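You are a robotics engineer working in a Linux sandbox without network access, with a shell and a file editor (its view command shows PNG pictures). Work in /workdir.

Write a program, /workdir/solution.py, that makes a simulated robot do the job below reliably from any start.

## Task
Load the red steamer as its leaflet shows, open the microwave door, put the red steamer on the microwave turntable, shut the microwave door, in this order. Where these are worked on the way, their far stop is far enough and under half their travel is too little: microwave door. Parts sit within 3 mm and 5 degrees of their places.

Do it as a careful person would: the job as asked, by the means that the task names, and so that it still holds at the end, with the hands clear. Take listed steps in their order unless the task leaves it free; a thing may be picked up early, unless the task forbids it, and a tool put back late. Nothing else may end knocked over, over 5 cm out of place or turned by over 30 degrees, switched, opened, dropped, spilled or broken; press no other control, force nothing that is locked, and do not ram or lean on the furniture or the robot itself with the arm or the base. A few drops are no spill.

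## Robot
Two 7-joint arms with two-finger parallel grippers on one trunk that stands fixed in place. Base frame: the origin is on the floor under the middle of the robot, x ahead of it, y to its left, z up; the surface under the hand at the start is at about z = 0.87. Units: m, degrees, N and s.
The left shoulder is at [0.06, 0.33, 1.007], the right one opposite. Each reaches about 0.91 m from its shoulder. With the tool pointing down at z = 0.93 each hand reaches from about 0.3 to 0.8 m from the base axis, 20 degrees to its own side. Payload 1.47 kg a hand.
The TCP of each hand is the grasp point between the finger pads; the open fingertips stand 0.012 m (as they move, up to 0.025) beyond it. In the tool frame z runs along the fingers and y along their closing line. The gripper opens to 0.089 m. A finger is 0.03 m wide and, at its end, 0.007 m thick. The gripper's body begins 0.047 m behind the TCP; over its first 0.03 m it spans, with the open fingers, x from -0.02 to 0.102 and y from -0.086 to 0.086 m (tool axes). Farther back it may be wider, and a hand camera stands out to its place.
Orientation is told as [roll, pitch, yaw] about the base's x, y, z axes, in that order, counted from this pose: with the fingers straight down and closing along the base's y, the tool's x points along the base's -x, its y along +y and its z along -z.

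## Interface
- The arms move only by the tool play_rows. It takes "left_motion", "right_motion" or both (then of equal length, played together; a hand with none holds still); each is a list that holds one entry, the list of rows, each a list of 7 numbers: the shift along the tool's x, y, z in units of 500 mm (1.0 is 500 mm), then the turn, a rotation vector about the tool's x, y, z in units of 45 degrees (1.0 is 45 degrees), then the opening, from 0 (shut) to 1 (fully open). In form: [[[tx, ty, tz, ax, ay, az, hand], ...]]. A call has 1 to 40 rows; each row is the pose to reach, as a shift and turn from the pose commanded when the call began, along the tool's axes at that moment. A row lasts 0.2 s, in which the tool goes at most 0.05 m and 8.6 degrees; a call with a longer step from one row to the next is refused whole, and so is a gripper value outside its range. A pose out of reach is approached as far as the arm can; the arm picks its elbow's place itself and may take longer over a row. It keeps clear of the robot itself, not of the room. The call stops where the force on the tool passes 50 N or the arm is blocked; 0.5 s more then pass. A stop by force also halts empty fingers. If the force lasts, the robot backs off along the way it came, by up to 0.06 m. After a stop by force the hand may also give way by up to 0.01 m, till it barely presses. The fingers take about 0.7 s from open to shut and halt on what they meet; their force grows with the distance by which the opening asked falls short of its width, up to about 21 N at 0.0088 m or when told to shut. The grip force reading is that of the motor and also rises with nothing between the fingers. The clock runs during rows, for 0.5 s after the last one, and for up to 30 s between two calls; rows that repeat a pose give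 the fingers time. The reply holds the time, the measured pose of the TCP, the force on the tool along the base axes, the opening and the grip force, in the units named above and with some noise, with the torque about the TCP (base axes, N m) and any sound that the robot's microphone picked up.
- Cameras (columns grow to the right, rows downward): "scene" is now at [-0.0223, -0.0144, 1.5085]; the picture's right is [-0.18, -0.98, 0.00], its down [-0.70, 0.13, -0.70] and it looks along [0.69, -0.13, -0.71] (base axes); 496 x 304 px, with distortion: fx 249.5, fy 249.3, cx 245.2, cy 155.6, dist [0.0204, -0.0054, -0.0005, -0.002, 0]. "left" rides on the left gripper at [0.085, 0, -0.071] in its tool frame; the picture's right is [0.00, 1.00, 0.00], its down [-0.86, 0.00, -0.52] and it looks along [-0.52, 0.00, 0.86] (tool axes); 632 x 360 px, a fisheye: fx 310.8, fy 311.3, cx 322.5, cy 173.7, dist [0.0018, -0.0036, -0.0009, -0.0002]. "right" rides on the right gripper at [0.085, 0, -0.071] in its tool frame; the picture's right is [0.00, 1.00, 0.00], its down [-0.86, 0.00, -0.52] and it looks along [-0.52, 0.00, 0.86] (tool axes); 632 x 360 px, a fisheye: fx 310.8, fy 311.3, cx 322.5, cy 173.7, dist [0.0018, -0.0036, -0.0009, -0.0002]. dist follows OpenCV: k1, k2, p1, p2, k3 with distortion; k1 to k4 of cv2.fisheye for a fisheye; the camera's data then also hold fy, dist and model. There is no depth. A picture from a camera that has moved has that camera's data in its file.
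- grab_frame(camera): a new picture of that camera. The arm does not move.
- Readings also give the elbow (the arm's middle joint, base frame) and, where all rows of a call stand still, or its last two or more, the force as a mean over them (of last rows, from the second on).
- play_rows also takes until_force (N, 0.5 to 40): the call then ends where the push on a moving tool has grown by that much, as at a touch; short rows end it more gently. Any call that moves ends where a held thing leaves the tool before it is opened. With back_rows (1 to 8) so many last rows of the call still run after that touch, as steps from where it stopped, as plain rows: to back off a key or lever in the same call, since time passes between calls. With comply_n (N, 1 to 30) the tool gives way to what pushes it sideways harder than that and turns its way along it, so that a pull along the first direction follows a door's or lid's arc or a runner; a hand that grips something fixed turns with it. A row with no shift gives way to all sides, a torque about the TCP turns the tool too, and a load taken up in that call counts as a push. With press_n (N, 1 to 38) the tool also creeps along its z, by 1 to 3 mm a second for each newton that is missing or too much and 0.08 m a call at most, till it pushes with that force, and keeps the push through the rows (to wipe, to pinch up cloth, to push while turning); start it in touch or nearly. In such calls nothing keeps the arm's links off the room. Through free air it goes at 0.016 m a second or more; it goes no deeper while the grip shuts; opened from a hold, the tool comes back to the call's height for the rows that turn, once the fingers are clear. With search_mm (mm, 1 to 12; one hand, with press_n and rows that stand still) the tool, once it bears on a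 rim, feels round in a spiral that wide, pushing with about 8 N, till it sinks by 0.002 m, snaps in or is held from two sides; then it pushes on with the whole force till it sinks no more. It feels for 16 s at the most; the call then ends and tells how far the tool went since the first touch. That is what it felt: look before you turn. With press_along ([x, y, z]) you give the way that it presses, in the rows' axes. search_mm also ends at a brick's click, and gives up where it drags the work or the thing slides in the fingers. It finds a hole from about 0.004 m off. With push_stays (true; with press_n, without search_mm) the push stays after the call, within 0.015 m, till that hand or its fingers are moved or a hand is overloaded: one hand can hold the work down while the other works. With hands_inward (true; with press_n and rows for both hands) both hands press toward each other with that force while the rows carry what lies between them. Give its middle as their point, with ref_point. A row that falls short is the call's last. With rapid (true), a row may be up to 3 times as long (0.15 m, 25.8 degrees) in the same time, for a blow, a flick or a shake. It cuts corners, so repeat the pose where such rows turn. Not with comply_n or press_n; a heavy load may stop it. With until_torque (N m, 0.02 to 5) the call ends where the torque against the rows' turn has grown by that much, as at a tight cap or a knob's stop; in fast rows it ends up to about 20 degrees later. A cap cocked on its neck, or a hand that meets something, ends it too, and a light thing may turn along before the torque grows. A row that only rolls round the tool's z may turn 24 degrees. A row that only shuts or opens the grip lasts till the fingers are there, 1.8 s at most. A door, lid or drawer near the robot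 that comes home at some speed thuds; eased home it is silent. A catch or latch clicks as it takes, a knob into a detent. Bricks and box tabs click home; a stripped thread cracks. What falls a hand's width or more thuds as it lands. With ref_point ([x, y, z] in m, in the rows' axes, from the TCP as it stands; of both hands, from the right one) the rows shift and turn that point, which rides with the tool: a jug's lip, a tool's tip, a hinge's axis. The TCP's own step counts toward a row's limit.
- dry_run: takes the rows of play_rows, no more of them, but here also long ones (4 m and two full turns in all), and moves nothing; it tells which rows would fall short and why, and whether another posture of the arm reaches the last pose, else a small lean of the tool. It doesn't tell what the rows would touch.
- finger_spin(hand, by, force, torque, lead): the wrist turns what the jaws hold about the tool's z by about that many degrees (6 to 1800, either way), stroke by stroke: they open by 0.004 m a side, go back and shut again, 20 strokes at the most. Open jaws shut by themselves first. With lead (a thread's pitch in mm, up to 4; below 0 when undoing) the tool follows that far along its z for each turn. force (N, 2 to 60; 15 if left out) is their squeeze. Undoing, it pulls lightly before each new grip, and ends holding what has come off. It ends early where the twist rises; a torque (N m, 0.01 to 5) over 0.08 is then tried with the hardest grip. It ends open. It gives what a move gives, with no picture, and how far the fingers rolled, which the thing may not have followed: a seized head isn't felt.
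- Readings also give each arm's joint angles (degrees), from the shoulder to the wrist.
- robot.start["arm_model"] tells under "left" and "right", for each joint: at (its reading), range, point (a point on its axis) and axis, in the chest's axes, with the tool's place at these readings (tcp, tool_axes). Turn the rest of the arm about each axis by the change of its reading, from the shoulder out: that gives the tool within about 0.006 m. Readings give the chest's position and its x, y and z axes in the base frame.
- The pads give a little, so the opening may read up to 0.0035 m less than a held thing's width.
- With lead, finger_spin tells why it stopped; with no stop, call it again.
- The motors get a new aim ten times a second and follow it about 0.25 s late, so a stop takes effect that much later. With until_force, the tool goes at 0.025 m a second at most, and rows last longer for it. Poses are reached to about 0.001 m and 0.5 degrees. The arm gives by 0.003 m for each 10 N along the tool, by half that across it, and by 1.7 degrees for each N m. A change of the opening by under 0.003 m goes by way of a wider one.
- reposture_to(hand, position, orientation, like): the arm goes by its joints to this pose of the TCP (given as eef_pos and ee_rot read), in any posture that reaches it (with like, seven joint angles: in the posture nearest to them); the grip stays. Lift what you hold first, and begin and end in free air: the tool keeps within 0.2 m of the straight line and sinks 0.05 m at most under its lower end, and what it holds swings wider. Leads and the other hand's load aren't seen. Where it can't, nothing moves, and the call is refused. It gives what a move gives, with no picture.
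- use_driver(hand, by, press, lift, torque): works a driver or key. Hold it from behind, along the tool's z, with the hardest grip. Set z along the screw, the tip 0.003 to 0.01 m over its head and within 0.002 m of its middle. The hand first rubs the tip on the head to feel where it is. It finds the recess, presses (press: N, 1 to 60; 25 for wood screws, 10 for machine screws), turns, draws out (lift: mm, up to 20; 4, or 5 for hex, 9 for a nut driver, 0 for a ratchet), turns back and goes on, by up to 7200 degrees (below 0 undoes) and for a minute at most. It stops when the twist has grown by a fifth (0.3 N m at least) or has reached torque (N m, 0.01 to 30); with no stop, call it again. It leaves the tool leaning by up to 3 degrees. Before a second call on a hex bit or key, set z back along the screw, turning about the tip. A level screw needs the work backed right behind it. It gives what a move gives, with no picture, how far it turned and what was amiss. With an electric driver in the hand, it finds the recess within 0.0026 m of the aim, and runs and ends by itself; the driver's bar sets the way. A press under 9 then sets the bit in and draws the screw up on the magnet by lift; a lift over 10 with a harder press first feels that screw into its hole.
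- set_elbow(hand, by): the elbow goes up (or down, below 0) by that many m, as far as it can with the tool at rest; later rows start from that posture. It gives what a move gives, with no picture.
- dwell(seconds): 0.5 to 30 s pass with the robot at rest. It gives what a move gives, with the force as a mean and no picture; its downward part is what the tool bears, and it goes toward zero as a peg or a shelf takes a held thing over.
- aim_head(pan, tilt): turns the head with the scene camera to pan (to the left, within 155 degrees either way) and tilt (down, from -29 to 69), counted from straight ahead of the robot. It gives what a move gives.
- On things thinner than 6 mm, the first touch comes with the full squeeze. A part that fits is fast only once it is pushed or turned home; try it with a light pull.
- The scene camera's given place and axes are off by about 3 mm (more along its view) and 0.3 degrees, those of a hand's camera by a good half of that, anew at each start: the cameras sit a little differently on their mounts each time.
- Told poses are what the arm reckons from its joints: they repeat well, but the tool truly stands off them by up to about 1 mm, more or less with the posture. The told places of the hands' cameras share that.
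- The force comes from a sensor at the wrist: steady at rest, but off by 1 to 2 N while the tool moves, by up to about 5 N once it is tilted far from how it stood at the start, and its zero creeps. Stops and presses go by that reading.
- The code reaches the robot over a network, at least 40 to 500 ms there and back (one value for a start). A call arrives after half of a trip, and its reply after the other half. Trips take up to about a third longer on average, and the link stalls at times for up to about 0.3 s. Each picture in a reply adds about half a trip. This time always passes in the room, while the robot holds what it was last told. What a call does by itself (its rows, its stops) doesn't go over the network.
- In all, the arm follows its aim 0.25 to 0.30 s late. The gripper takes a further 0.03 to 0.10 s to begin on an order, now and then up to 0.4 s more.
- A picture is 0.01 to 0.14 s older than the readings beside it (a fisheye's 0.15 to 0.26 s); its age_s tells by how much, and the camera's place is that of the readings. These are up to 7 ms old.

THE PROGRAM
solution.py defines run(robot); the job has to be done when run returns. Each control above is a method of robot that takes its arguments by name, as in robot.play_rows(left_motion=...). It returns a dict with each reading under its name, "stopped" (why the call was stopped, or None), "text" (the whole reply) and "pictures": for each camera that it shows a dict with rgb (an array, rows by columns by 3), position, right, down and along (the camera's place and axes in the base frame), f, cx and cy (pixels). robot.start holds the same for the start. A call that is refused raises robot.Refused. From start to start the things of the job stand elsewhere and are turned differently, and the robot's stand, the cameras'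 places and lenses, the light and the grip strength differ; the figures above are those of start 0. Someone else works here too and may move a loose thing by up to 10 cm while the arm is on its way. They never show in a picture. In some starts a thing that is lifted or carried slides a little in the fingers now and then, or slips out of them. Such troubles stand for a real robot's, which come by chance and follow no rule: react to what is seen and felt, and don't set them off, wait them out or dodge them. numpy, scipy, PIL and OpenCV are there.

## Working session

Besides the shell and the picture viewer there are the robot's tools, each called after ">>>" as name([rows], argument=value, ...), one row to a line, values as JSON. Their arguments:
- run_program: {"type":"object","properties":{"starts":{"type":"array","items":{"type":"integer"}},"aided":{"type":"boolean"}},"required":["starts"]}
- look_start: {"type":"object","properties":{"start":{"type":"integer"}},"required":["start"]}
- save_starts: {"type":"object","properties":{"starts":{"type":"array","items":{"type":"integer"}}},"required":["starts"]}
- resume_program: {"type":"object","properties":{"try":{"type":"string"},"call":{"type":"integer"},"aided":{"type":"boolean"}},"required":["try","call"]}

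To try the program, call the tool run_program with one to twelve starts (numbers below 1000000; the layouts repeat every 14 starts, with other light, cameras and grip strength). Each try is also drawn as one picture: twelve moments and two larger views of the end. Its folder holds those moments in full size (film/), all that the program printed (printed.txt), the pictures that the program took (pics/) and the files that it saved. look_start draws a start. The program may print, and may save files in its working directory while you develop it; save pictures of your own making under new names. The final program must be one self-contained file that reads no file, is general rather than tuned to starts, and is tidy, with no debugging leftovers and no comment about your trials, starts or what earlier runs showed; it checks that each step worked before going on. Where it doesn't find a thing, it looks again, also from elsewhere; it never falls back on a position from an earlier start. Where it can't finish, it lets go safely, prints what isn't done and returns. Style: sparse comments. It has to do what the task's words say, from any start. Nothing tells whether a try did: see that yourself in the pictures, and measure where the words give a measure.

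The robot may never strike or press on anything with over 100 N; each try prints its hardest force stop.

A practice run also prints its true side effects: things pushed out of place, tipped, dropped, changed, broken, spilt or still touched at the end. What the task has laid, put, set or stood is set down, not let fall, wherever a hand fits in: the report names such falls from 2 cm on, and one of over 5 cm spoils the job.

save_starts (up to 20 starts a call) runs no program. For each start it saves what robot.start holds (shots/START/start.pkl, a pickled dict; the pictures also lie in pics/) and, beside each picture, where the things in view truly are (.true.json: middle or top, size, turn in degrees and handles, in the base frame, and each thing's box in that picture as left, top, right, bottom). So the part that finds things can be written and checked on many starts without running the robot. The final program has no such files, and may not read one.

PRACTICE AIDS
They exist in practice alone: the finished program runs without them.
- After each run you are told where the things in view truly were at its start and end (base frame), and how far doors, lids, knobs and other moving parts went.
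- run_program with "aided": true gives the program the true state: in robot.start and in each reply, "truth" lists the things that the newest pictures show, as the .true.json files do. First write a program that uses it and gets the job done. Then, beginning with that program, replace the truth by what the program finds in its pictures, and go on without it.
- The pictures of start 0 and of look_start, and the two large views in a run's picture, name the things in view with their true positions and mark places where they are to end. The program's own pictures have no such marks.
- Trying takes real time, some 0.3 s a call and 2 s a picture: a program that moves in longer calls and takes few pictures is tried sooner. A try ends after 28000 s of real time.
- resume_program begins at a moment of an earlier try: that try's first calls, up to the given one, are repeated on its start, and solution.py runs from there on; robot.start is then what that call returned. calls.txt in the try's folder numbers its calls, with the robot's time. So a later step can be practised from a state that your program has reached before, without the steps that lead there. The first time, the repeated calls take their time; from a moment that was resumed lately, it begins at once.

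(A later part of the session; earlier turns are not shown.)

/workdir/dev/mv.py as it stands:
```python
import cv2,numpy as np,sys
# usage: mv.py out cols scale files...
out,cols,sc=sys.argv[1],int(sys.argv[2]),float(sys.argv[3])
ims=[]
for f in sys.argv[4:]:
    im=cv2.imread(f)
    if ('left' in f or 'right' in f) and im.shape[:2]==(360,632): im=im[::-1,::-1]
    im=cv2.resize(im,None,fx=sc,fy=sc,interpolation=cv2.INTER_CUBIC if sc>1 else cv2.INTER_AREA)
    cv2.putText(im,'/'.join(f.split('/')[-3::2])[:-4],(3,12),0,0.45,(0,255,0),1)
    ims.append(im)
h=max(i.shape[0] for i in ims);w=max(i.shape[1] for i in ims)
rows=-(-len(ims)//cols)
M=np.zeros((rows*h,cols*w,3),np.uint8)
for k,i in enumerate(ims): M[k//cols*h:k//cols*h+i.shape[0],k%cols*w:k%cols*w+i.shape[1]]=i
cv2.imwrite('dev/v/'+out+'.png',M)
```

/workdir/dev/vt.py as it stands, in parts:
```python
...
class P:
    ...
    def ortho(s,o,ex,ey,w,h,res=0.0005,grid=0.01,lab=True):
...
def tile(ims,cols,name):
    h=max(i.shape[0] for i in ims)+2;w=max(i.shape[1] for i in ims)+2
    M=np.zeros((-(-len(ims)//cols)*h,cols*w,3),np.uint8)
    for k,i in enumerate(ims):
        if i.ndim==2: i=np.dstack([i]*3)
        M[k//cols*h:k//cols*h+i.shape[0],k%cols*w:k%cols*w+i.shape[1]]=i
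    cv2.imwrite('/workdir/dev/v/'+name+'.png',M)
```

View /workdir/dev/v/a.png

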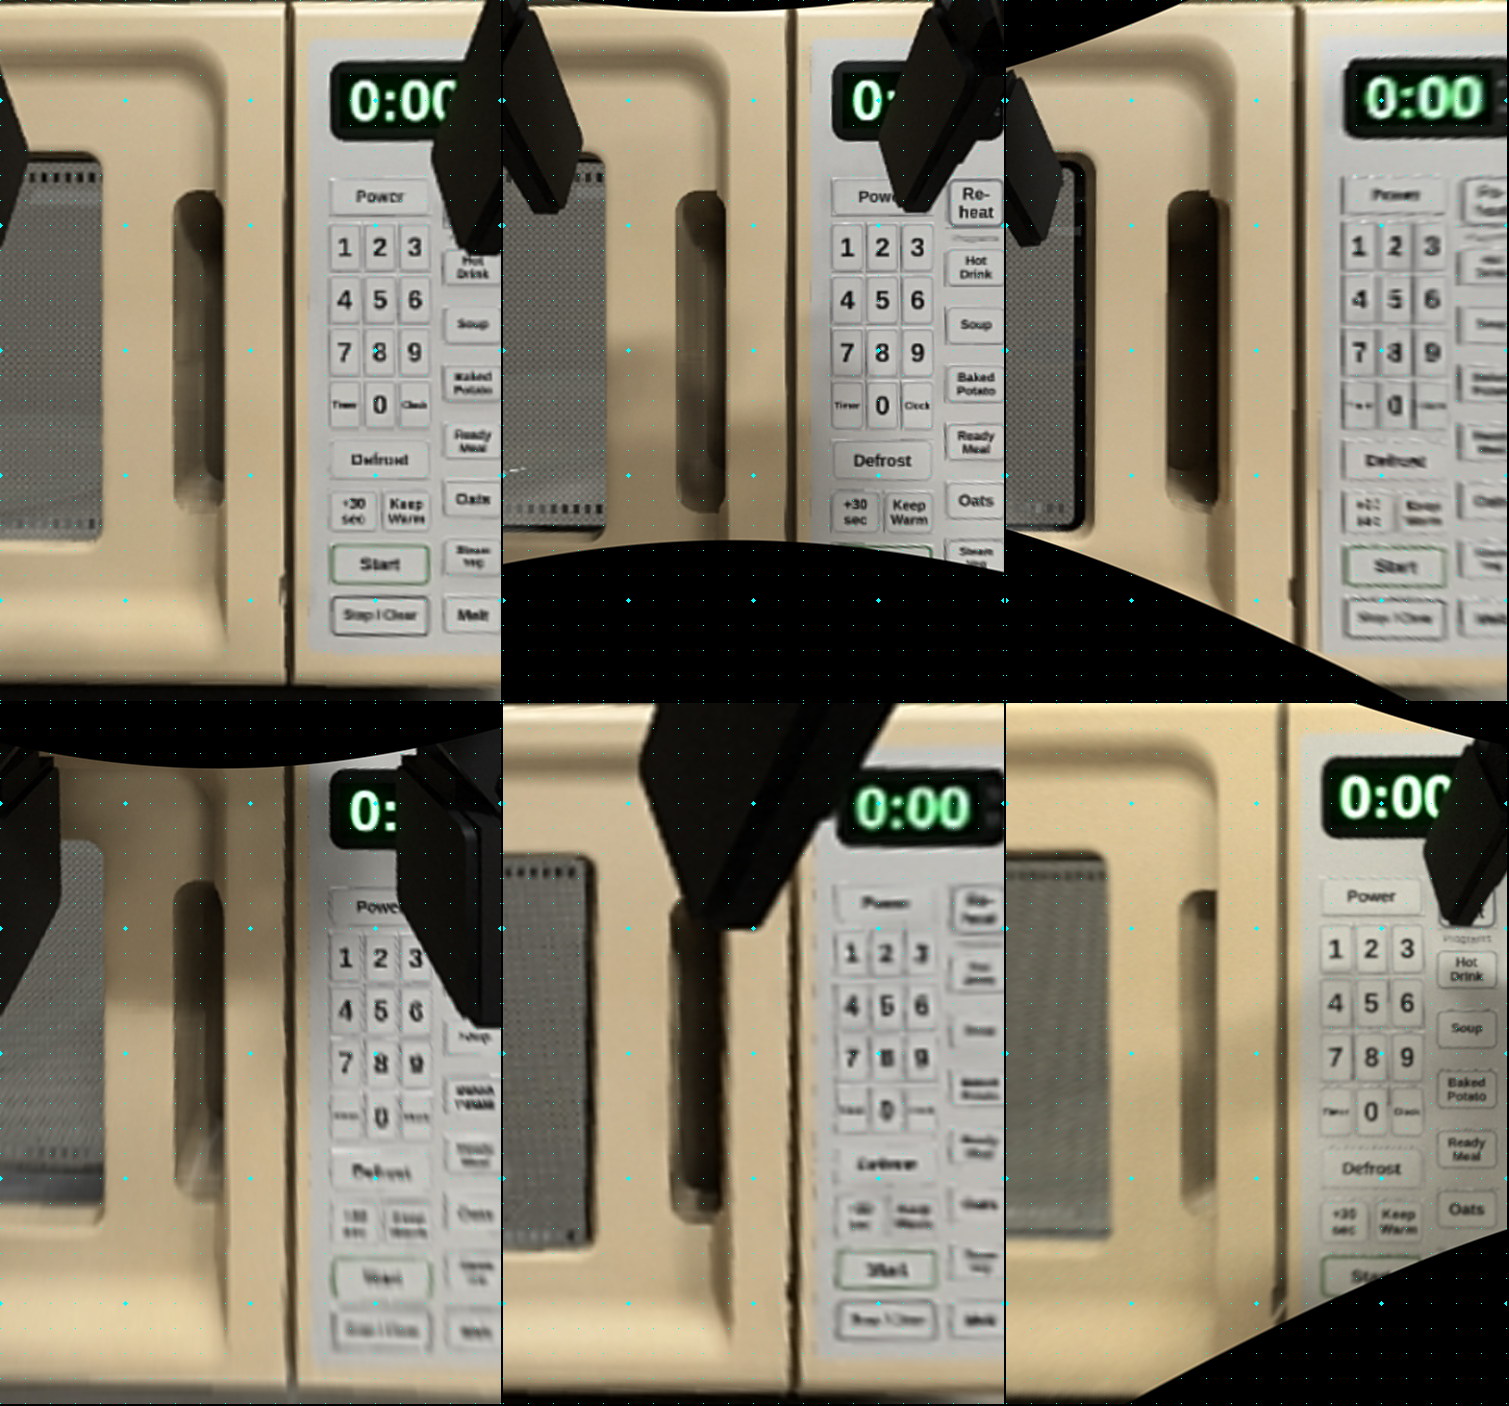

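View /workdir/dev/v/b.png

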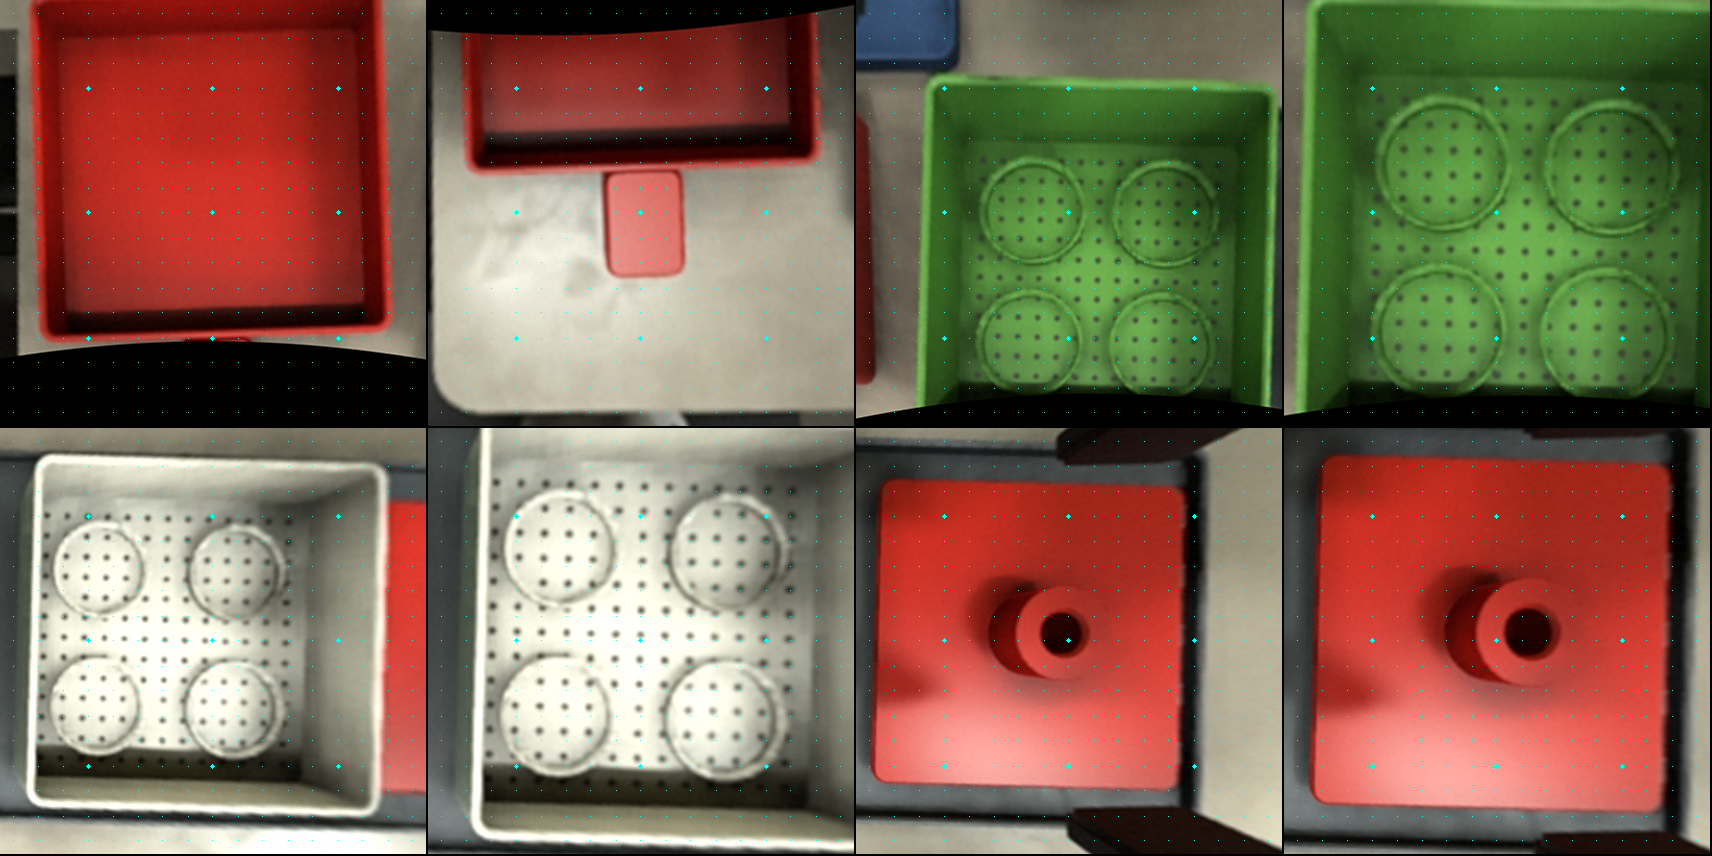

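```bash
cd /workdir; cat > dev/base.py <<'E'
import numpy as np
import cv2
from scipy.spatial.transform import Rotation as Rot

DOWN = np.diag([-1.0, 1.0, -1.0])
SPAN = 0.0888


def rpy(roll=0.0, pitch=0.0, yaw=0.0):
    return Rot.from_euler("xyz", [roll, pitch, yaw], degrees=True).as_matrix() @ DOWN


def to_rpy(R):
    return Rot.from_matrix(R @ DOWN).as_euler("xyz", degrees=True)


class Arm:
    def __init__(self, robot, side):
        self.robot, self.side = robot, side
        self.take(robot.start)
        self.grip = self.width

    def take(self, r):
        s = self.side
        self.last = r
        self.p = np.array(r[s + "_eef_pos"], float)
        self.R = rpy(*r[s + "_ee_rot"])
        self.q = np.array(r[s + "_joint angles"])
        self.width = r[s + "_width"]
        self.force = np.array(r[s + "_force"])
        return r

    def show(self, tag=""):
        r, s = self.last, self.side
        extra = [l for l in r["text"].split("\n") if not l.startswith(("left", "right", "chest", "head", "time"))]
        print(tag, self.p.tolist(), r[s + "_ee_rot"], "F", r[s + "_force"], "T", r[s + "_ft_torque"], "w", self.width, r[s + "_gripper_force"], "q", self.q.round().astype(int).tolist(), r["stopped"] or "", extra or "")

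    def rows(self, p, R, grip, step=0.045, turn=8.0):
        d = self.R.T @ (np.asarray(p) - self.p)
        w = Rot.from_matrix(self.R.T @ R).as_rotvec(degrees=True)
        n = int(max(1, np.ceil(np.linalg.norm(d) / step), np.ceil(np.linalg.norm(w) / turn)))
        return [[*(d * k / n / 0.5), *(w * k / n / 45), min(1, grip / SPAN)] for k in range(1, n + 1)]

    def go(self, p=None, R=None, grip=None, step=0.045, hold=1, **kw):
        p = self.p if p is None else np.asarray(p, float)
        R = self.R if R is None else R
        self.grip = self.grip if grip is None else grip
        rows = self.rows(p, R, self.grip, step)
        rows += [rows[-1]] * hold
        rows = [[float(v) for v in r] for r in rows]
        return self.take(self.robot.play_rows(**{self.side + "_motion": [rows]}, **kw))

    def repo(self, p, R, like):
        return self.take(self.robot.reposture_to(hand=self.side, position=list(map(float, p)), orientation=to_rpy(R).tolist(), like=like))

    def pic(self):
        return self.robot.grab_frame(camera=self.side)
E
cat > dev/e3.py <<'E'

def run(robot):
    R = Arm(robot, "right"); L = Arm(robot, "left")
    L.go([0.35, 0.25, 1.15]); L.show("L")
    R.repo([0.45, -0.2, 1.1], rpy(0,0,90), [20,0,0,90,0,90,110]); R.show("repo")
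    R.go([0.48, -0.06, 1.0]); R.show()
    L.go([0.48, 0.11, 1.09], rpy(0,-50,-60)); L.show("L")
    for g in (0.0888, 0.06, 0.036, 0.0):
        R.go(grip=g, hold=3); R.show("g"); L.pic(); R.pic()
    R.go(R=rpy(0,0,180)); R.show(); L.pic()
    robot.grab_frame(camera="scene")
    L.go([0.35, 0.25, 1.15], rpy(0,0,0))
    for g in (0.0, 0.012, 0.026, 0.036, 0.045, 0.06, 0.075, 0.0888):
        R.go([0.48, -0.06, 0.905], grip=g, hold=3)
        R.go([0.48, -0.06, 0.875], step=0.001, hold=0, until_force=3); R.show("touch")
    R.go([0.48, -0.06, 1.05])
    for p in ([0.7,-0.35,1.05],[0.33,-0.35,1.05],[0.33,-0.8,1.05],[0.33,-0.35,1.05],[0.7,-0.35,1.05],[0.33,-0.35,1.05]):
        R.go(p); R.show()
    print(robot.dry_run(right_motion=[R.rows([0.9,-0.35,1.0], R.R, 0.08)])["text"])
    print(robot.dry_run(right_motion=[R.rows([0.35,-0.35,1.0], rpy(0,0,1), 0.08)])["text"])
E
cat dev/base.py dev/e3.py > solution.py
```

```text
(no output)
```

>>> run_program(starts=[1], aided=true)

```text
start 1: the program ran to its end; ended at 95 s after 45 calls; force stops 1, the hardest at 50 N; side effects: none; picture: runs/004_start1/film.png
truly, at the start (base frame, m): red steamer middle [0.343, -0.339, 0.885], turned -88.0 degrees; green steamer basket middle [0.347, -0.526, 0.899], turned -92.0 degrees; corn piece middle [0.489, -0.245, 0.89], turned 23.0 degrees; corn piece middle [0.625, -0.258, 0.89], turned -32.0 degrees; corn piece middle [0.624, -0.381, 0.89], turned -40.0 degrees; corn piece middle [0.668, -0.476, 0.886], turned -90.0 degrees; white steamer basket middle [0.342, -0.696, 0.899], turned -92.0 degrees; dumpling middle [0.555, -0.234, 0.889], turned -90.0 degrees; dumpling middle [0.555, -0.295, 0.889], turned -90.0 degrees; dumpling middle [0.734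, -0.308, 0.885], turned -170.0 degrees; dumpling middle [0.555, -0.417, 0.889], turned -90.0 degrees; red steamer lid middle [0.337, -0.866, 0.888], turned -92.0 degrees; white vent plug middle [0.485, -0.314, 0.887], turned 17.0 degrees; microwave door middle [0.638, 0.154, 1.039], turned to 0.0 degrees (shut 0.0, open 100.0); one key middle [0.615, -0.066, 1.076], slid to -0.0 (shut 0.0, open 0.001); power level key middle [0.615, -0.08, 1.096], slid to -0.0 (shut 0.0, open 0.001)
truly, at the end (base frame, m): red steamer middle [0.343, -0.339, 0.885], turned -88.0 degrees; green steamer basket middle [0.347, -0.526, 0.899], turned -92.0 degrees; corn piece middle [0.489, -0.245, 0.89], turned 23.0 degrees; corn piece middle [0.625, -0.258, 0.89], turned -32.0 degrees; corn piece middle [0.624, -0.381, 0.89], turned -40.0 degrees; corn piece middle [0.668, -0.476, 0.886], turned -90.0 degrees; white steamer basket middle [0.342, -0.696, 0.899], turned -92.0 degrees; dumpling middle [0.555, -0.234, 0.889], turned -90.0 degrees; dumpling middle [0.555, -0.295, 0.889], turned -90.0 degrees; dumpling middle [0.734, -0.308, 0.885], turned -170.0 degrees; dumpling middle [0.555, -0.417, 0.889], turned -90.0 degrees; red steamer lid middle [0.337, -0.866, 0.888], turned -92.0 degrees; white vent plug middle [0.485, -0.314, 0.887], turned 17.0 degrees; microwave door middle [0.638, 0.154, 1.039], turned to 0.0 degrees (shut 0.0, open 100.0); microwave turntable top [0.792, 0.157, 0.948], turned -90.0 degrees; lunch tray middle [0.56, -0.325, 0.876], turned -90.0 degrees
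truly, parts that move: microwave door turns from 0 (shut) to 100 (open) degrees: 0 at the start, 0 to 0 on the way, 0 at the end; one key slides from 0 (shut) to 1 (open) mm: -0 at the start, -0 to -0 on the way, -0 at the end; power level key slides from 0 (shut) to 1 (open) mm: -0 at the start, -0 to -0 on the way, -0 at the end; reheat key slides from 0 (shut) to 1 (open) mm: -0 at the start, -0 to -0 on the way, -0 at the end; hot drink key slides from 0 (shut) to 1 (open) mm: -0 at the start, -0 to -0 on the way, -0 at the end; timer key slides from 0 (shut) to 1 (open) mm: -0 at the start, -0 to -0 on the way, -0 at the end; defrost key slides from 0 (shut) to 1 (open) mm: -0 at the start, -0 to -0 on the way, -0 at the end; stop key slides from 0 (shut) to 1 (open) mm: -0 at the start, -0 to -0 on the way, -0 at the end
 as the tool got"]
touch [0.4806, -0.0599, 0.8877] [0.0, 0.0, 179.9] F [0.0, 0.0, 0.9] T [0.04, -0.04, 0.01] w 0.0749 0.0 q [19, 11, 15, 117, -4, 52, 35] stopped in row 19 (right hand): the force on the tool changed by as much as was asked; the commanded pose now lies on the row's line, as far along as the tool got ["stopped in row 19 (right hand): the force on the tool changed by as much as was asked; the commanded pose now lies on the row's line, as far along as the tool got"]
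touch [0.4801, -0.06, 0.8828] [0.0, 0.0, 179.8] F [-0.2, -0.3, 0.6] T [0.06, -0.03, 0.01] w 0.0889 0.3 q [19, 12, 15, 118, -4, 51, 36] stopped in row 25 (right hand): the force on the tool changed by as much as was asked; the commanded pose now lies on the row's line, as far along as the tool got ["stopped in row 25 (right hand): the force on the tool changed by as much as was asked; the commanded pose now lies on the row's line, as far along as the tool got"]
 [0.509, -0.1039, 1.0475] [0.9, 2.2, -176.8] F [-3.8, -0.5, 1.3] T [0.04, -0.45, -0.09] w 0.0889 0.1 q [15, 3, 13, 100, -3, 75, 25] stopped in row 4 (right hand): the force on the tool passed its limit at 50 N (the readings are from after the stop); the commanded pose is now the measured one ['stops so far: 1, the hardest at 50 N', 'stopped in row 4 (right hand): the force on the tool passed its limit at 50 N (the readings are from after the stop); the commanded pose is now the measured one']
 [0.3284, -0.349, 1.0507] [0.6, 1.0, -177.0] F [-0.1, 0.1, 0.0] T [0.01, -0.01, 0.0] w 0.0889 0.1 q [5, -43, -6, 139, -4, 83, -2]  ['stops so far: 1, the hardest at 50 N']
 [0.3296, -0.8001, 1.0513] [0.5, 1.2, -177.0] F [-0.1, -0.1, -0.2] T [0.01, -0.01, 0.0] w 0.0889 0.1 q [-13, 19, -57, 88, 17, 81, -75]  ['stops so far: 1, the hardest at 50 N']
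 [0.3306, -0.349, 1.048] [0.6, 1.3, -176.9] F [-0.1, 0.0, -0.2] T [0.01, -0.03, 0.01] w 0.0889 0.0 q [7, -43, -8, 140, -6, 82, -1]  ['stops so far: 1, the hardest at 50 N']
 [0.7004, -0.3517, 1.0493] [0.6, 1.3, -177.0] F [-0.2, 0.1, 0.2] T [-0.02, -0.03, 0.01] w 0.0889 0.1 q [4, 37, -10, 52, 6, 90, -7]  ['stops so far: 1, the hardest at 50 N']
 [0.3302, -0.3494, 1.0505] [0.6, 1.4, -176.9] F [-0.2, 0.2, 0.0] T [-0.03, -0.02, 0.0] w 0.0889 0.0 q [8, -43, -8, 139, -6, 82, 0]  ['stops so far: 1, the hardest at 50 N']
right hand would fall short: row 10, 11, 12, 13 (row 10: the arm is stretched; short by 0.029 m and 0.0 degrees; no clear posture reaches the last pose from here)
every row is in reach
```

```bash
cd /workdir; cut -c1-150 runs/004_start1/printed.txt | head -17;  P=runs/004_start1/pics; F=($(ls $P/*.png | grep -v 000_)); python3 dev/mv.py a 3 1 ${F[0]} ${F[2]} ${F[6]} ${F[7]} ${F[8]} ${F[9]};  ls $P | grep png | xargs
```

```text
L [0.3496, 0.2501, 1.1496] [-0.1, 0.0, 0.0] F [-0.3, 0.0, 0.4] T [-0.01, -0.03, 0.0] w 0.0889 0.0 q [29, -32, -9, 116, -4, 96, -159]  
repo [0.4501, -0.1997, 1.0994] [-0.1, 0.1, 90.2] F [-0.1, -0.1, 0.2] T [0.03, -0.02, 0.0] w 0.0889 0.0 q [15, -13, 3, 109, 0, 84, 108]  
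 [0.4795, -0.0601, 1.0003] [0.2, 0.0, 90.1] F [0.1, -0.4, 0.0] T [0.07, 0.01, 0.01] w 0.0889 0.0 q [21, 5, 12, 106, -1, 70, 123]  
L [0.4799, 0.1096, 1.09] [0.2, -49.7, -60.0] F [0.4, -0.1, 0.4] T [0.04, 0.06, -0.03] w 0.0889 0.1 q [101, -73, -62, 136, -62, 47, -175]  
g [0.4799, -0.0601, 1.0011] [0.1, -0.1, 90.1] F [-0.2, -0.2, -0.1] T [0.03, -0.04, 0.0] w 0.0889 0.0 q [21, 5, 12, 106, -1, 70, 123]  
g [0.4799, -0.0602, 1.0011] [0.1, -0.1, 90.1] F [-0.1, -0.1, -0.1] T [0.02, -0.03, 0.0] w 0.0601 0.2 q [21, 5, 12, 106, -1, 70, 123]  
g [0.4799, -0.0602, 1.0011] [0.1, -0.1, 90.1] F [0.0, 0.0, 0.0] T [0.01, -0.01, 0.0] w 0.0359 0.0 q [21, 5, 12, 106, -1, 70, 123]  
g [0.4799, -0.0602, 1.0011] [0.1, -0.1, 90.1] F [-0.1, 0.0, 0.0] T [0.02, -0.01, 0.0] w 0.0 21.0 q [21, 5, 12, 106, -1, 70, 123]  
 [0.4803, -0.0603, 1.0008] [0.1, -0.1, 179.9] F [0.0, -0.1, -0.2] T [0.02, 0.01, 0.0] w 0.0 21.4 q [18, 5, 15, 106, -1, 70, 34]  
touch [0.4804, -0.0598, 0.895] [0.1, -0.1, 179.8] F [0.0, -0.2, 0.5] T [0.05, 0.0, 0.0] w 0.0 21.1 q [19, 11, 15, 117, -3, 53, 35] stopped in row 12 (
touch [0.48, -0.0598, 0.8957] [0.1, -0.1, 179.8] F [0.1, 0.0, 0.4] T [0.01, 0.0, 0.01] w 0.012 0.1 q [19, 10, 15, 117, -3, 53, 35] stopped in row 11 (
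touch [0.4802, -0.0601, 0.8956] [0.1, -0.1, 179.8] F [0.0, 0.0, 0.4] T [0.01, -0.03, 0.0] w 0.026 0.1 q [19, 10, 15, 117, -3, 53, 35] stopped in row 1
touch [0.4797, -0.0602, 0.8952] [0.1, -0.1, 179.8] F [-0.1, -0.1, 0.6] T [0.02, -0.05, 0.01] w 0.0359 0.1 q [19, 10, 15, 117, -3, 53, 35] stopped in r
touch [0.4805, -0.0595, 0.8943] [0.1, -0.1, 179.8] F [0.0, -0.3, 0.3] T [0.06, -0.01, 0.01] w 0.0447 0.0 q [19, 11, 15, 117, -3, 53, 35] stopped in ro
touch [0.4798, -0.0599, 0.8917] [0.1, -0.1, 179.8] F [0.0, -0.4, 0.6] T [0.05, 0.01, 0.01] w 0.0601 0.1 q [19, 11, 15, 117, -3, 53, 35] stopped in row
touch [0.4806, -0.0599, 0.8877] [0.0, 0.0, 179.9] F [0.0, 0.0, 0.9] T [0.04, -0.04, 0.01] w 0.0749 0.0 q [19, 11, 15, 117, -4, 52, 35] stopped in row 
touch [0.4801, -0.06, 0.8828] [0.0, 0.0, 179.8] F [-0.2, -0.3, 0.6] T [0.06, -0.03, 0.01] w 0.0889 0.3 q [19, 12, 15, 118, -4, 51, 36] stopped in row 
000_left.png 000_right.png 000_scene.png 008_left.png 009_right.png 011_left.png 013_right.png 015_left.png 016_right.png 019_left.png 020_right.png 022_left.png 023_scene.png
```

View /workdir/dev/v/a.png

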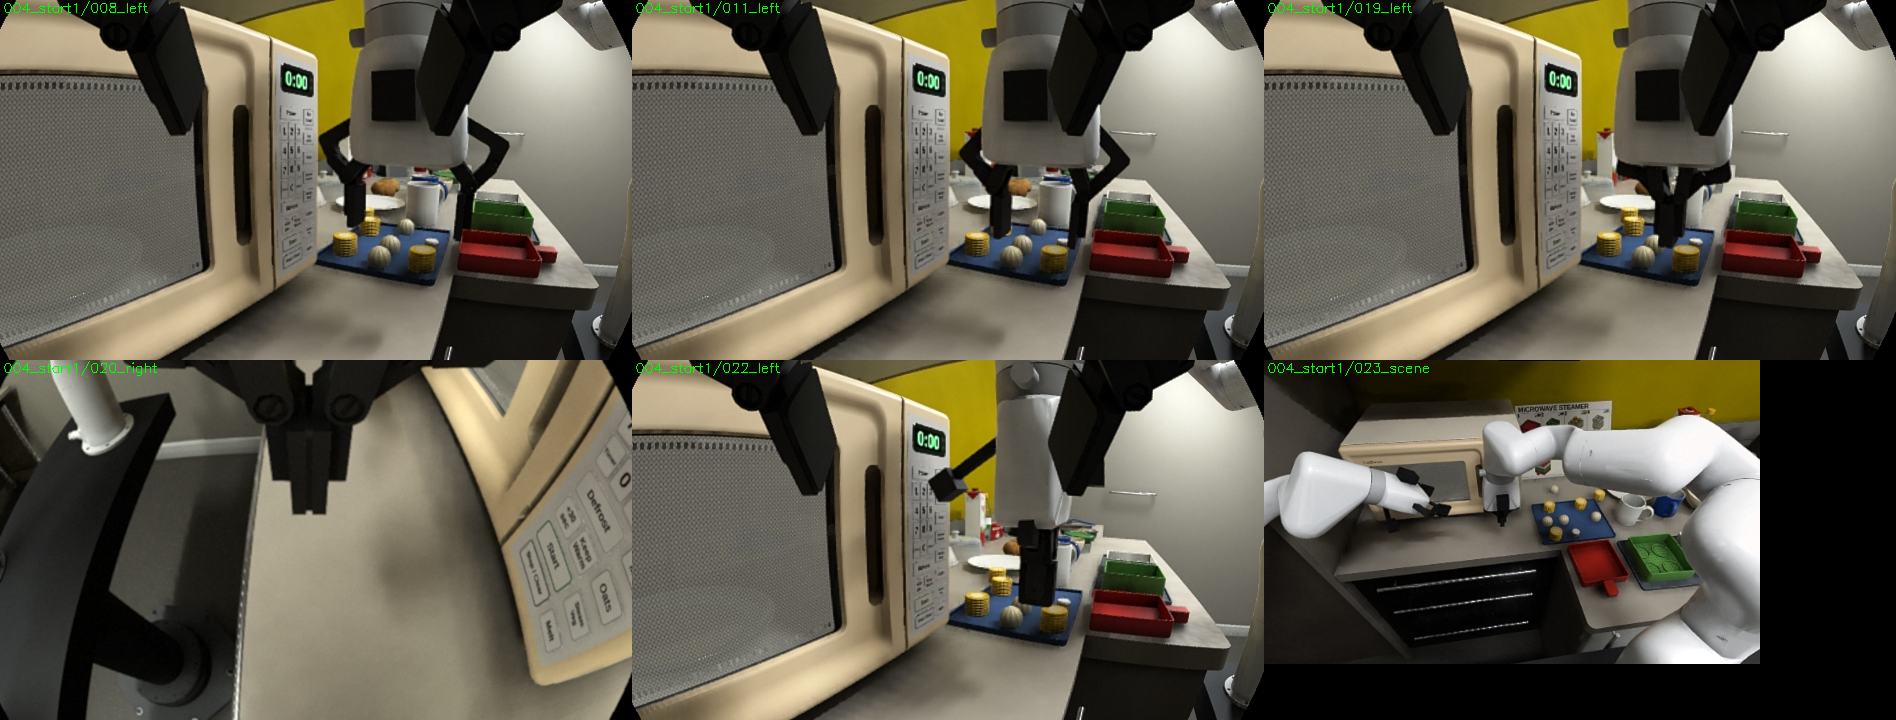

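```bash
cd /workdir/dev; cat > t.py <<'E'
from vt import *
D='/workdir/runs/004_start1/pics/'
def g(p): p.bgr=(255*(p.bgr/255.)**0.5).astype(np.uint8); return p
ims=[g(P(D+n)).ortho([0.48,-0.06,1.05],[-1,0,0],[0,0,-1],0.24,0.28,0.0005) for n in('008_left','011_left','019_left','022_left')]
tile(ims,4,'a')
E
python3 t.py
```

```text
(no output)
```

View /workdir/dev/v/a.png

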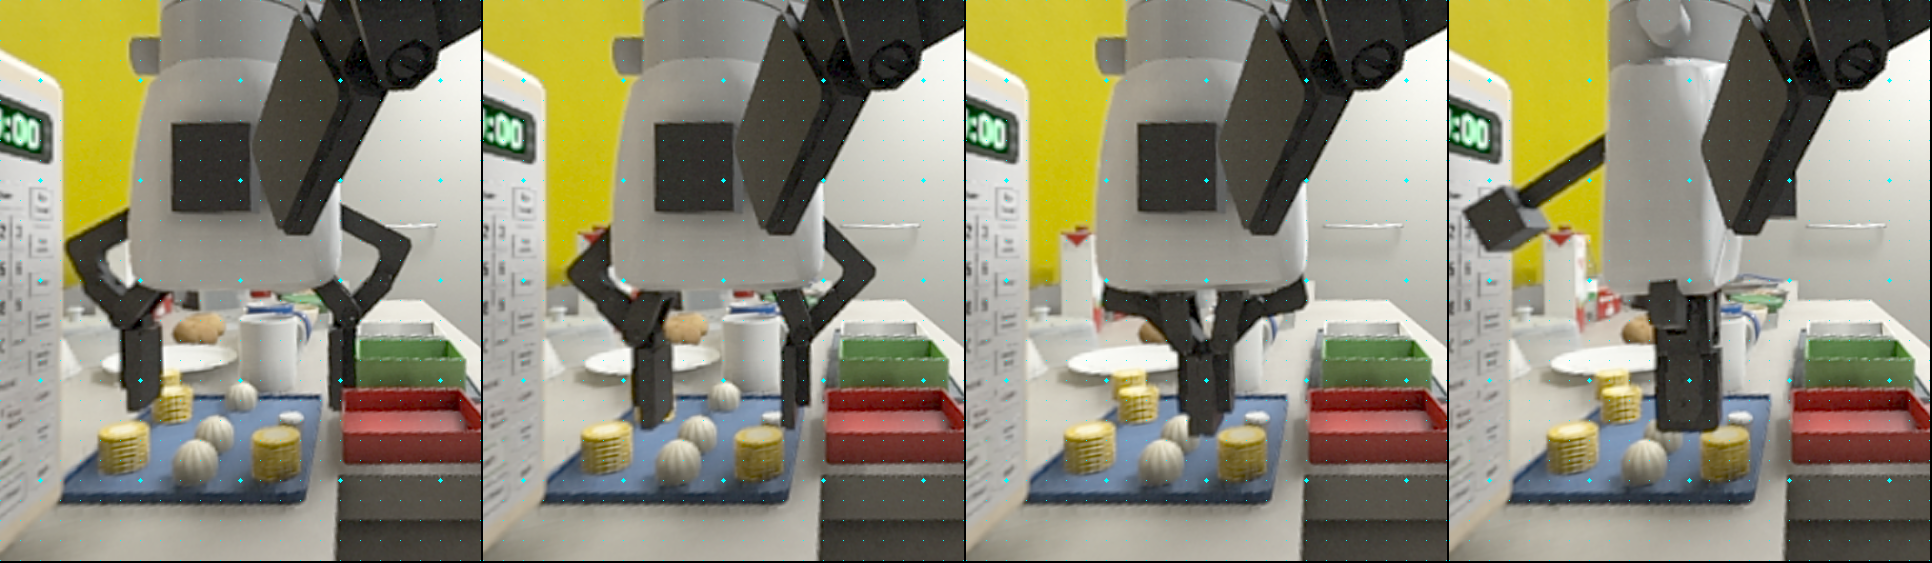

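```bash
cd /workdir; python3 - <<'E'
s=open('dev/base.py').read()
s=s.replace('''r["stopped"] or "", extra or "")''','''[e[:70] for e in extra if not e.startswith("stops so")] or "")''')
s=s.replace('''class Arm:''','''def level(az, dip):
    return Rot.from_euler("ZYZ", [az, dip - 90, 180], degrees=True).as_matrix() @ DOWN


class Arm:''')
open('dev/base.py','w').write(s)
E
cat > dev/e4.py <<'E'

def run(robot):
    R = Arm(robot, "right"); L = Arm(robot, "left")
    L.go([0.3, 0.3, 1.25], rpy(0,0,90))
    R.repo([0.45, -0.2, 1.1], rpy(0,0,180), [20,0,0,90,0,90,20])
    R.go([0.55, -0.01, 1.03], level(0,0), grip=0); R.show()
    for y in (-0.033, 0.014, 0.06, -0.016,-0.013, -0.007, -0.004, -0.010):
        R.go([0.58, y, 1.03], level(0,0))
        R.go([0.625, y, 1.03], level(0,0), step=0.002, hold=0, until_force=4); print("touch", R.p + [0.025,0,0])
    R.pic()
    R.go(R.p-[0.001,0,0]); R.go(grip=0.04, hold=3); R.show("spread")
    p=R.p.copy()
    for k in range(1,12):
        R.go(p-[0.002*k,0,0], level(0,0), hold=2); R.show("pull")
    R.pic()
E
cat dev/base.py dev/e4.py > solution.py
```

```text
(no output)
```

>>> run_program(starts=[1], aided=true)

```text
start 1: the program ran to its end; ended at 67 s after 34 calls; force stops 0; side effects: none; picture: runs/005_start1/film.png
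truly, at the start (base frame, m): red steamer middle [0.343, -0.339, 0.885], turned -88.0 degrees; green steamer basket middle [0.347, -0.526, 0.899], turned -92.0 degrees; corn piece middle [0.489, -0.245, 0.89], turned 23.0 degrees; corn piece middle [0.625, -0.258, 0.89], turned -32.0 degrees; corn piece middle [0.624, -0.381, 0.89], turned -40.0 degrees; corn piece middle [0.668, -0.476, 0.886], turned -90.0 degrees; white steamer basket middle [0.342, -0.696, 0.899], turned -92.0 degrees; dumpling middle [0.555, -0.234, 0.889], turned -90.0 degrees; dumpling middle [0.555, -0.295, 0.889], turned -90.0 degrees; dumpling middle [0.734, -0.308, 0.885], turned -170.0 degrees; dumpling middle [0.555, -0.417, 0.889], turned -90.0 degrees; red steamer lid middle [0.337, -0.866, 0.888], turned -92.0 degrees; white vent plug middle [0.485, -0.314, 0.887], turned 17.0 degrees; microwave door middle [0.638, 0.154, 1.039], turned to 0.0 degrees (shut 0.0, open 100.0); one key middle [0.615, -0.066, 1.076], slid to -0.0 (shut 0.0, open 0.001); power level key middle [0.615, -0.08, 1.096], slid to -0.0 (shut 0.0, open 0.001)
truly, at the end (base frame, m): red steamer middle [0.343, -0.339, 0.885], turned -88.0 degrees; green steamer basket middle [0.347, -0.526, 0.899], turned -92.0 degrees; corn piece middle [0.489, -0.245, 0.89], turned 23.0 degrees; corn piece middle [0.625, -0.258, 0.89], turned -32.0 degrees; corn piece middle [0.624, -0.381, 0.89], turned -40.0 degrees; corn piece middle [0.668, -0.476, 0.886], turned -90.0 degrees; white steamer basket middle [0.342, -0.696, 0.899], turned -92.0 degrees; dumpling middle [0.555, -0.234, 0.889], turned -90.0 degrees; dumpling middle [0.555, -0.295, 0.889], turned -90.0 degrees; dumpling middle [0.734, -0.308, 0.885],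 turned -170.0 degrees; dumpling middle [0.555, -0.417, 0.889], turned -90.0 degrees; red steamer lid middle [0.337, -0.866, 0.888], turned -92.0 degrees; white vent plug middle [0.485, -0.314, 0.887], turned 17.0 degrees; microwave door middle [0.638, 0.154, 1.039], turned to 0.0 degrees (shut 0.0, open 100.0); seven key middle [0.615, -0.066, 1.035], slid to -0.0 (shut 0.0, open 0.001); timer key middle [0.615, -0.066, 1.014], slid to -0.0 (shut 0.0, open 0.001)
truly, parts that move: microwave door turns from 0 (shut) to 100 (open) degrees: 0 at the start, 0 to 0 on the way, 0 at the end; one key slides from 0 (shut) to 1 (open) mm: -0 at the start, -0 to -0 on the way, -0 at the end; power level key slides from 0 (shut) to 1 (open) mm: -0 at the start, -0 to -0 on the way, -0 at the end; reheat key slides from 0 (shut) to 1 (open) mm: -0 at the start, -0 to -0 on the way, -0 at the end; hot drink key slides from 0 (shut) to 1 (open) mm: -0 at the start, -0 to -0 on the way, -0 at the end; seven key slides from 0 (shut) to 1 (open) mm: -0 at the start, -0 to -0 on the way, -0 at the end; timer key slides from 0 (shut) to 1 (open) mm: -0 at the start, -0 to -0 on the way, -0 at the end
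 [0.5488, -0.01, 1.03] [-123.1, 89.8, 57.0] F [1.0, 0.8, -0.8] T [0.01, -0.13, -0.15] w 0.0 17.5 q [-60, -20, 104, 130, -117, 48, 155] 
touch [ 0.6147 -0.0321  1.0302]
touch [0.6226 0.0139 1.0292]
touch [0.6282 0.0603 1.0305]
touch [ 0.6148 -0.0168  1.0305]
touch [ 0.6171 -0.01    1.0305]
touch [ 0.6228 -0.0082  1.0295]
touch [ 0.6225 -0.0042  1.0305]
touch [ 0.6228 -0.0095  1.0307]
spread [0.5963, -0.0053, 1.0307] [156.9, 89.8, -22.6] F [4.5, 7.1, -1.1] T [-0.02, -0.11, -0.01] w 0.04 0.0 q [-73, -30, 109, 122, -120, 39, 160] 
pull [0.5938, -0.009, 1.0298] [14.4, 89.8, -166.1] F [-1.4, 2.1, -1.0] T [0.01, -0.15, -0.17] w 0.0408 0.1 q [-72, -30, 108, 122, -118, 39, 159] 
pull [0.5922, -0.0065, 1.0303] [136.2, 89.8, -43.9] F [-2.2, 1.4, -1.2] T [0.01, -0.06, -0.22] w 0.0403 0.0 q [-72, -30, 108, 122, -118, 39, 159] 
pull [0.5905, -0.0042, 1.0315] [-113.2, 89.6, 66.7] F [-0.6, 2.2, -0.7] T [0.02, -0.15, -0.22] w 0.04 0.0 q [-71, -30, 108, 122, -118, 40, 159] 
pull [0.5892, -0.0064, 1.0305] [116.2, 89.9, -63.4] F [1.1, 1.0, -0.9] T [0.01, -0.13, -0.18] w 0.04 0.1 q [-71, -29, 108, 123, -119, 40, 160] 
pull [0.5865, -0.0049, 1.0306] [12.2, 89.6, -167.9] F [1.1, 1.0, -0.9] T [0.02, -0.13, -0.17] w 0.04 0.0 q [-70, -29, 107, 123, -117, 40, 158] 
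pull [0.5844, -0.0053, 1.0304] [117.4, 89.9, -62.7] F [1.2, 0.8, -0.8] T [0.01, -0.12, -0.14] w 0.04 0.0 q [-69, -29, 107, 123, -118, 40, 158] 
pull [0.5824, -0.0053, 1.0316] [117.9, 89.9, -62.1] F [1.0, 1.0, -0.8] T [0.02, -0.13, -0.18] w 0.04 0.0 q [-69, -29, 107, 124, -117, 40, 158] 
pull [0.5801, -0.0052, 1.0303] [-111.4, 89.7, 68.5] F [1.0, 0.7, -0.8] T [0.01, -0.12, -0.14] w 0.04 0.1 q [-68, -28, 107, 124, -117, 41, 159] 
pull [0.578, -0.0058, 1.0303] [108.8, 89.9, -71.2] F [1.1, 0.9, -0.8] T [0.02, -0.11, -0.16] w 0.04 0.1 q [-68, -28, 106, 124, -117, 41, 158] 
pull [0.577, -0.0045, 1.0315] [111.1, 89.9, -69.0] F [1.0, 0.9, -1.0] T [0.02, -0.15, -0.16] w 0.04 0.2 q [-67, -28, 106, 124, -117, 41, 158] 
pull [0.5737, -0.0052, 1.0302] [110.1, 89.9, -69.9] F [1.1, 0.8, -0.9] T [0.01, -0.13, -0.15] w 0.04 0.0 q [-66, -28, 106, 125, -117, 42, 158]
```

```bash
cd /workdir; cat > dev/e5.py <<'E'

def run(robot):
    R = Arm(robot, "right"); L = Arm(robot, "left")
    L.go([0.35, 0.15, 1.2])
    R.go([0.35, -0.5, 1.2])
    L.repo([0.50, -0.03, 1.06], level(-20,10), [40,0,0,120,0,20,40]); L.show()
    tip=np.array([0,-0.048,0.0125])
    for az in (-20,-35):
        O=level(az,0)
        for y in (0.002,-0.002,-0.005, -0.008,-0.011, -0.014, -0.017,-0.021):
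            t=np.array([0.6227,y,1.03]); d=O[:,2]
            L.go(t-0.02*d-O@tip, O); L.go(t-0.02*d-O@tip, O)
            L.go(t+0.03*d-O@tip, O, step=0.002, hold=0, until_force=5); print("touch", az, y, (L.p + L.R@tip).round(4), L.force, L.width)
            L.go(t-0.02*d-O@tip, O)
    L.show()
E
cat dev/base.py dev/e5.py > solution.py
```

```text
(no output)
```

>>> run_program(starts=[1], aided=true)

```text
start 1: the program ran to its end; ended at 134 s after 67 calls; force stops 0; side effects: none; picture: runs/006_start1/film.png
truly, at the start (base frame, m): red steamer middle [0.343, -0.339, 0.885], turned -88.0 degrees; green steamer basket middle [0.347, -0.526, 0.899], turned -92.0 degrees; corn piece middle [0.489, -0.245, 0.89], turned 23.0 degrees; corn piece middle [0.625, -0.258, 0.89], turned -32.0 degrees; corn piece middle [0.624, -0.381, 0.89], turned -40.0 degrees; corn piece middle [0.668, -0.476, 0.886], turned -90.0 degrees; white steamer basket middle [0.342, -0.696, 0.899], turned -92.0 degrees; dumpling middle [0.555, -0.234, 0.889], turned -90.0 degrees; dumpling middle [0.555, -0.295, 0.889], turned -90.0 degrees; dumpling middle [0.734, -0.308, 0.885], turned -170.0 degrees; dumpling middle [0.555, -0.417, 0.889], turned -90.0 degrees; red steamer lid middle [0.337, -0.866, 0.888], turned -92.0 degrees; white vent plug middle [0.485, -0.314, 0.887], turned 17.0 degrees; microwave door middle [0.638, 0.154, 1.039], turned to 0.0 degrees (shut 0.0, open 100.0); one key middle [0.615, -0.066, 1.076], slid to -0.0 (shut 0.0, open 0.001); power level key middle [0.615, -0.08, 1.096], slid to -0.0 (shut 0.0, open 0.001)
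truly, at the end (base frame, m): red steamer middle [0.343, -0.339, 0.885], turned -88.0 degrees; green steamer basket middle [0.347, -0.526, 0.899], turned -92.0 degrees; corn piece middle [0.489, -0.245, 0.89], turned 23.0 degrees; corn piece middle [0.625, -0.258, 0.89], turned -32.0 degrees; corn piece middle [0.624, -0.381, 0.89], turned -40.0 degrees; corn piece middle [0.668, -0.476, 0.886], turned -90.0 degrees; white steamer basket middle [0.342, -0.696, 0.899], turned -92.0 degrees; dumpling middle [0.555, -0.234, 0.889], turned -90.0 degrees; dumpling middle [0.555, -0.295, 0.889], turned -90.0 degrees; dumpling middle [0.734, -0.308, 0.885], turned -170.0 degrees; dumpling middle [0.555, -0.417, 0.889], turned -90.0 degrees; red steamer lid middle [0.337, -0.866, 0.888], turned -92.0 degrees; white vent plug middle [0.485, -0.314, 0.887], turned 17.0 degrees; microwave door middle [0.638, 0.154, 1.039], turned to 0.0 degrees (shut 0.0, open 100.0); microwave turntable top [0.792, 0.157, 0.948], turned -90.0 degrees; seven key middle [0.615, -0.066, 1.035], slid to -0.0 (shut 0.0, open 0.001)
truly, parts that move: microwave door turns from 0 (shut) to 100 (open) degrees: 0 at the start, 0 to 0 on the way, 0 at the end; one key slides from 0 (shut) to 1 (open) mm: -0 at the start, -0 to -0 on the way, -0 at the end; power level key slides from 0 (shut) to 1 (open) mm: -0 at the start, -0 to -0 on the way, -0 at the end; reheat key slides from 0 (shut) to 1 (open) mm: -0 at the start, -0 to -0 on the way, -0 at the end; four key slides from 0 (shut) to 1 (open) mm: -0 at the start, -0 to -0 on the way, -0 at the end; seven key slides from 0 (shut) to 1 (open) mm: -0 at the start, -0 to -0 on the way, -0 at the end; timer key slides from 0 (shut) to 1 (open)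 mm: -0 at the start, -0 to -0 on the way, -0 at the end
 [0.5, -0.0297, 1.0595] [0.6, 80.1, 160.4] F [-0.1, 0.1, 0.9] T [0.04, 0.12, 0.01] w 0.0889 0.1 q [65, 11, -8, 137, 46, -55, -21] 
touch -20 0.002 [0.6222 0.002  1.0296] [-1.4 -0.9  0.7] 0.0889
touch -20 -0.002 [ 0.6281 -0.0033  1.0303] [-0.5 -0.2  0.4] 0.0889
touch -20 -0.005 [ 0.6272 -0.0063  1.0293] [-0.9  0.2  0.3] 0.0889
touch -20 -0.008 [ 0.6265 -0.0092  1.0299] [-1.1 -0.7  0.2] 0.0889
touch -20 -0.011 [ 0.6418 -0.018   1.0301] [-0.5 -0.2  0.9] 0.0889
touch -20 -0.014 [ 0.6418 -0.0219  1.0299] [-1.2 -0.7  1.5] 0.0889
touch -20 -0.017 [ 0.6234 -0.016   1.0299] [1.  1.5 0.4] 0.0889
touch -20 -0.021 [ 0.6164 -0.0179  1.0302] [-0.8  0.2 -0.1] 0.0889
touch -35 0.002 [0.6218 0.0024 1.0295] [-1.  -0.5  0.4] 0.0889
touch -35 -0.002 [ 0.625  -0.0036  1.0302] [-1.  -0.3  0.3] 0.0889
touch -35 -0.005 [ 0.624  -0.0063  1.0295] [-0.2 -0.3  0.8] 0.0889
touch -35 -0.008 [ 0.6238 -0.0076  1.0297] [-0.7 -0.3  1. ] 0.0889
touch -35 -0.011 [ 0.6418 -0.0244  1.0295] [-1.3 -0.8  0.5] 0.0889
touch -35 -0.014 [ 0.6418 -0.0276  1.0302] [-0.9 -0.7  0.4] 0.0889
touch -35 -0.017 [ 0.626  -0.0172  1.0292] [2.5 1.2 1.2] 0.0889
touch -35 -0.021 [ 0.6186 -0.0166  1.0302] [0.1 0.3 0.4] 0.0889
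 [0.5675, -0.0425, 1.0299] [11.8, 90.0, 156.9] F [0.2, -0.4, 0.6] T [0.04, 0.07, 0.05] w 0.0889 0.0 q [45, 28, -9, 130, 3, -68, 3]
```

```bash
cd /workdir; cat > dev/e6.py <<'E'

def run(robot):
    R = Arm(robot, "right"); L = Arm(robot, "left")
    L.go([0.35, 0.15, 1.2])
    R.go([0.35, -0.5, 1.2])
    L.repo([0.50, -0.03, 1.06], level(-20,10), [40,0,0,120,0,20,40]); L.show()
    tip=np.array([0,-0.048,0.0125])
    O=level(-35,0); d=O[:,2]
    t=np.array([0.6227,-0.013,1.03])
    L.go(t-0.02*d-O@tip, O); L.go(t-0.02*d-O@tip, O)
    L.go(t+0.021*d-O@tip, O, step=0.002, hold=0, until_force=5); L.show("in")
    t0=L.p+L.R@tip; piv=np.array([0.634,0.351,1.03])
    for a in (0.5,1,1.5,2,2.5,3,4,6,10,15,20):
        t=piv+Rot.from_euler("z",-a,degrees=True).apply(t0-piv)
        L.go(t-O@tip,O,step=0.01,hold=2); L.show(a)
        print([x["now"] for x in robot.grab_frame(camera="scene")["truth"] if x["name"]=="microwave door"])
    L.go(L.p-0.05*d,O,step=0.005); L.show("out")
    robot.dwell(seconds=3)
    print([x["now"] for x in robot.grab_frame(camera="scene")["truth"] if x["name"]=="microwave door"])
    R.go([0.5,-0.2,1.1],rpy(0,-50,80)); R.show(); R.pic()
E
cat dev/base.py dev/e6.py > solution.py
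```

```text
(no output)
```

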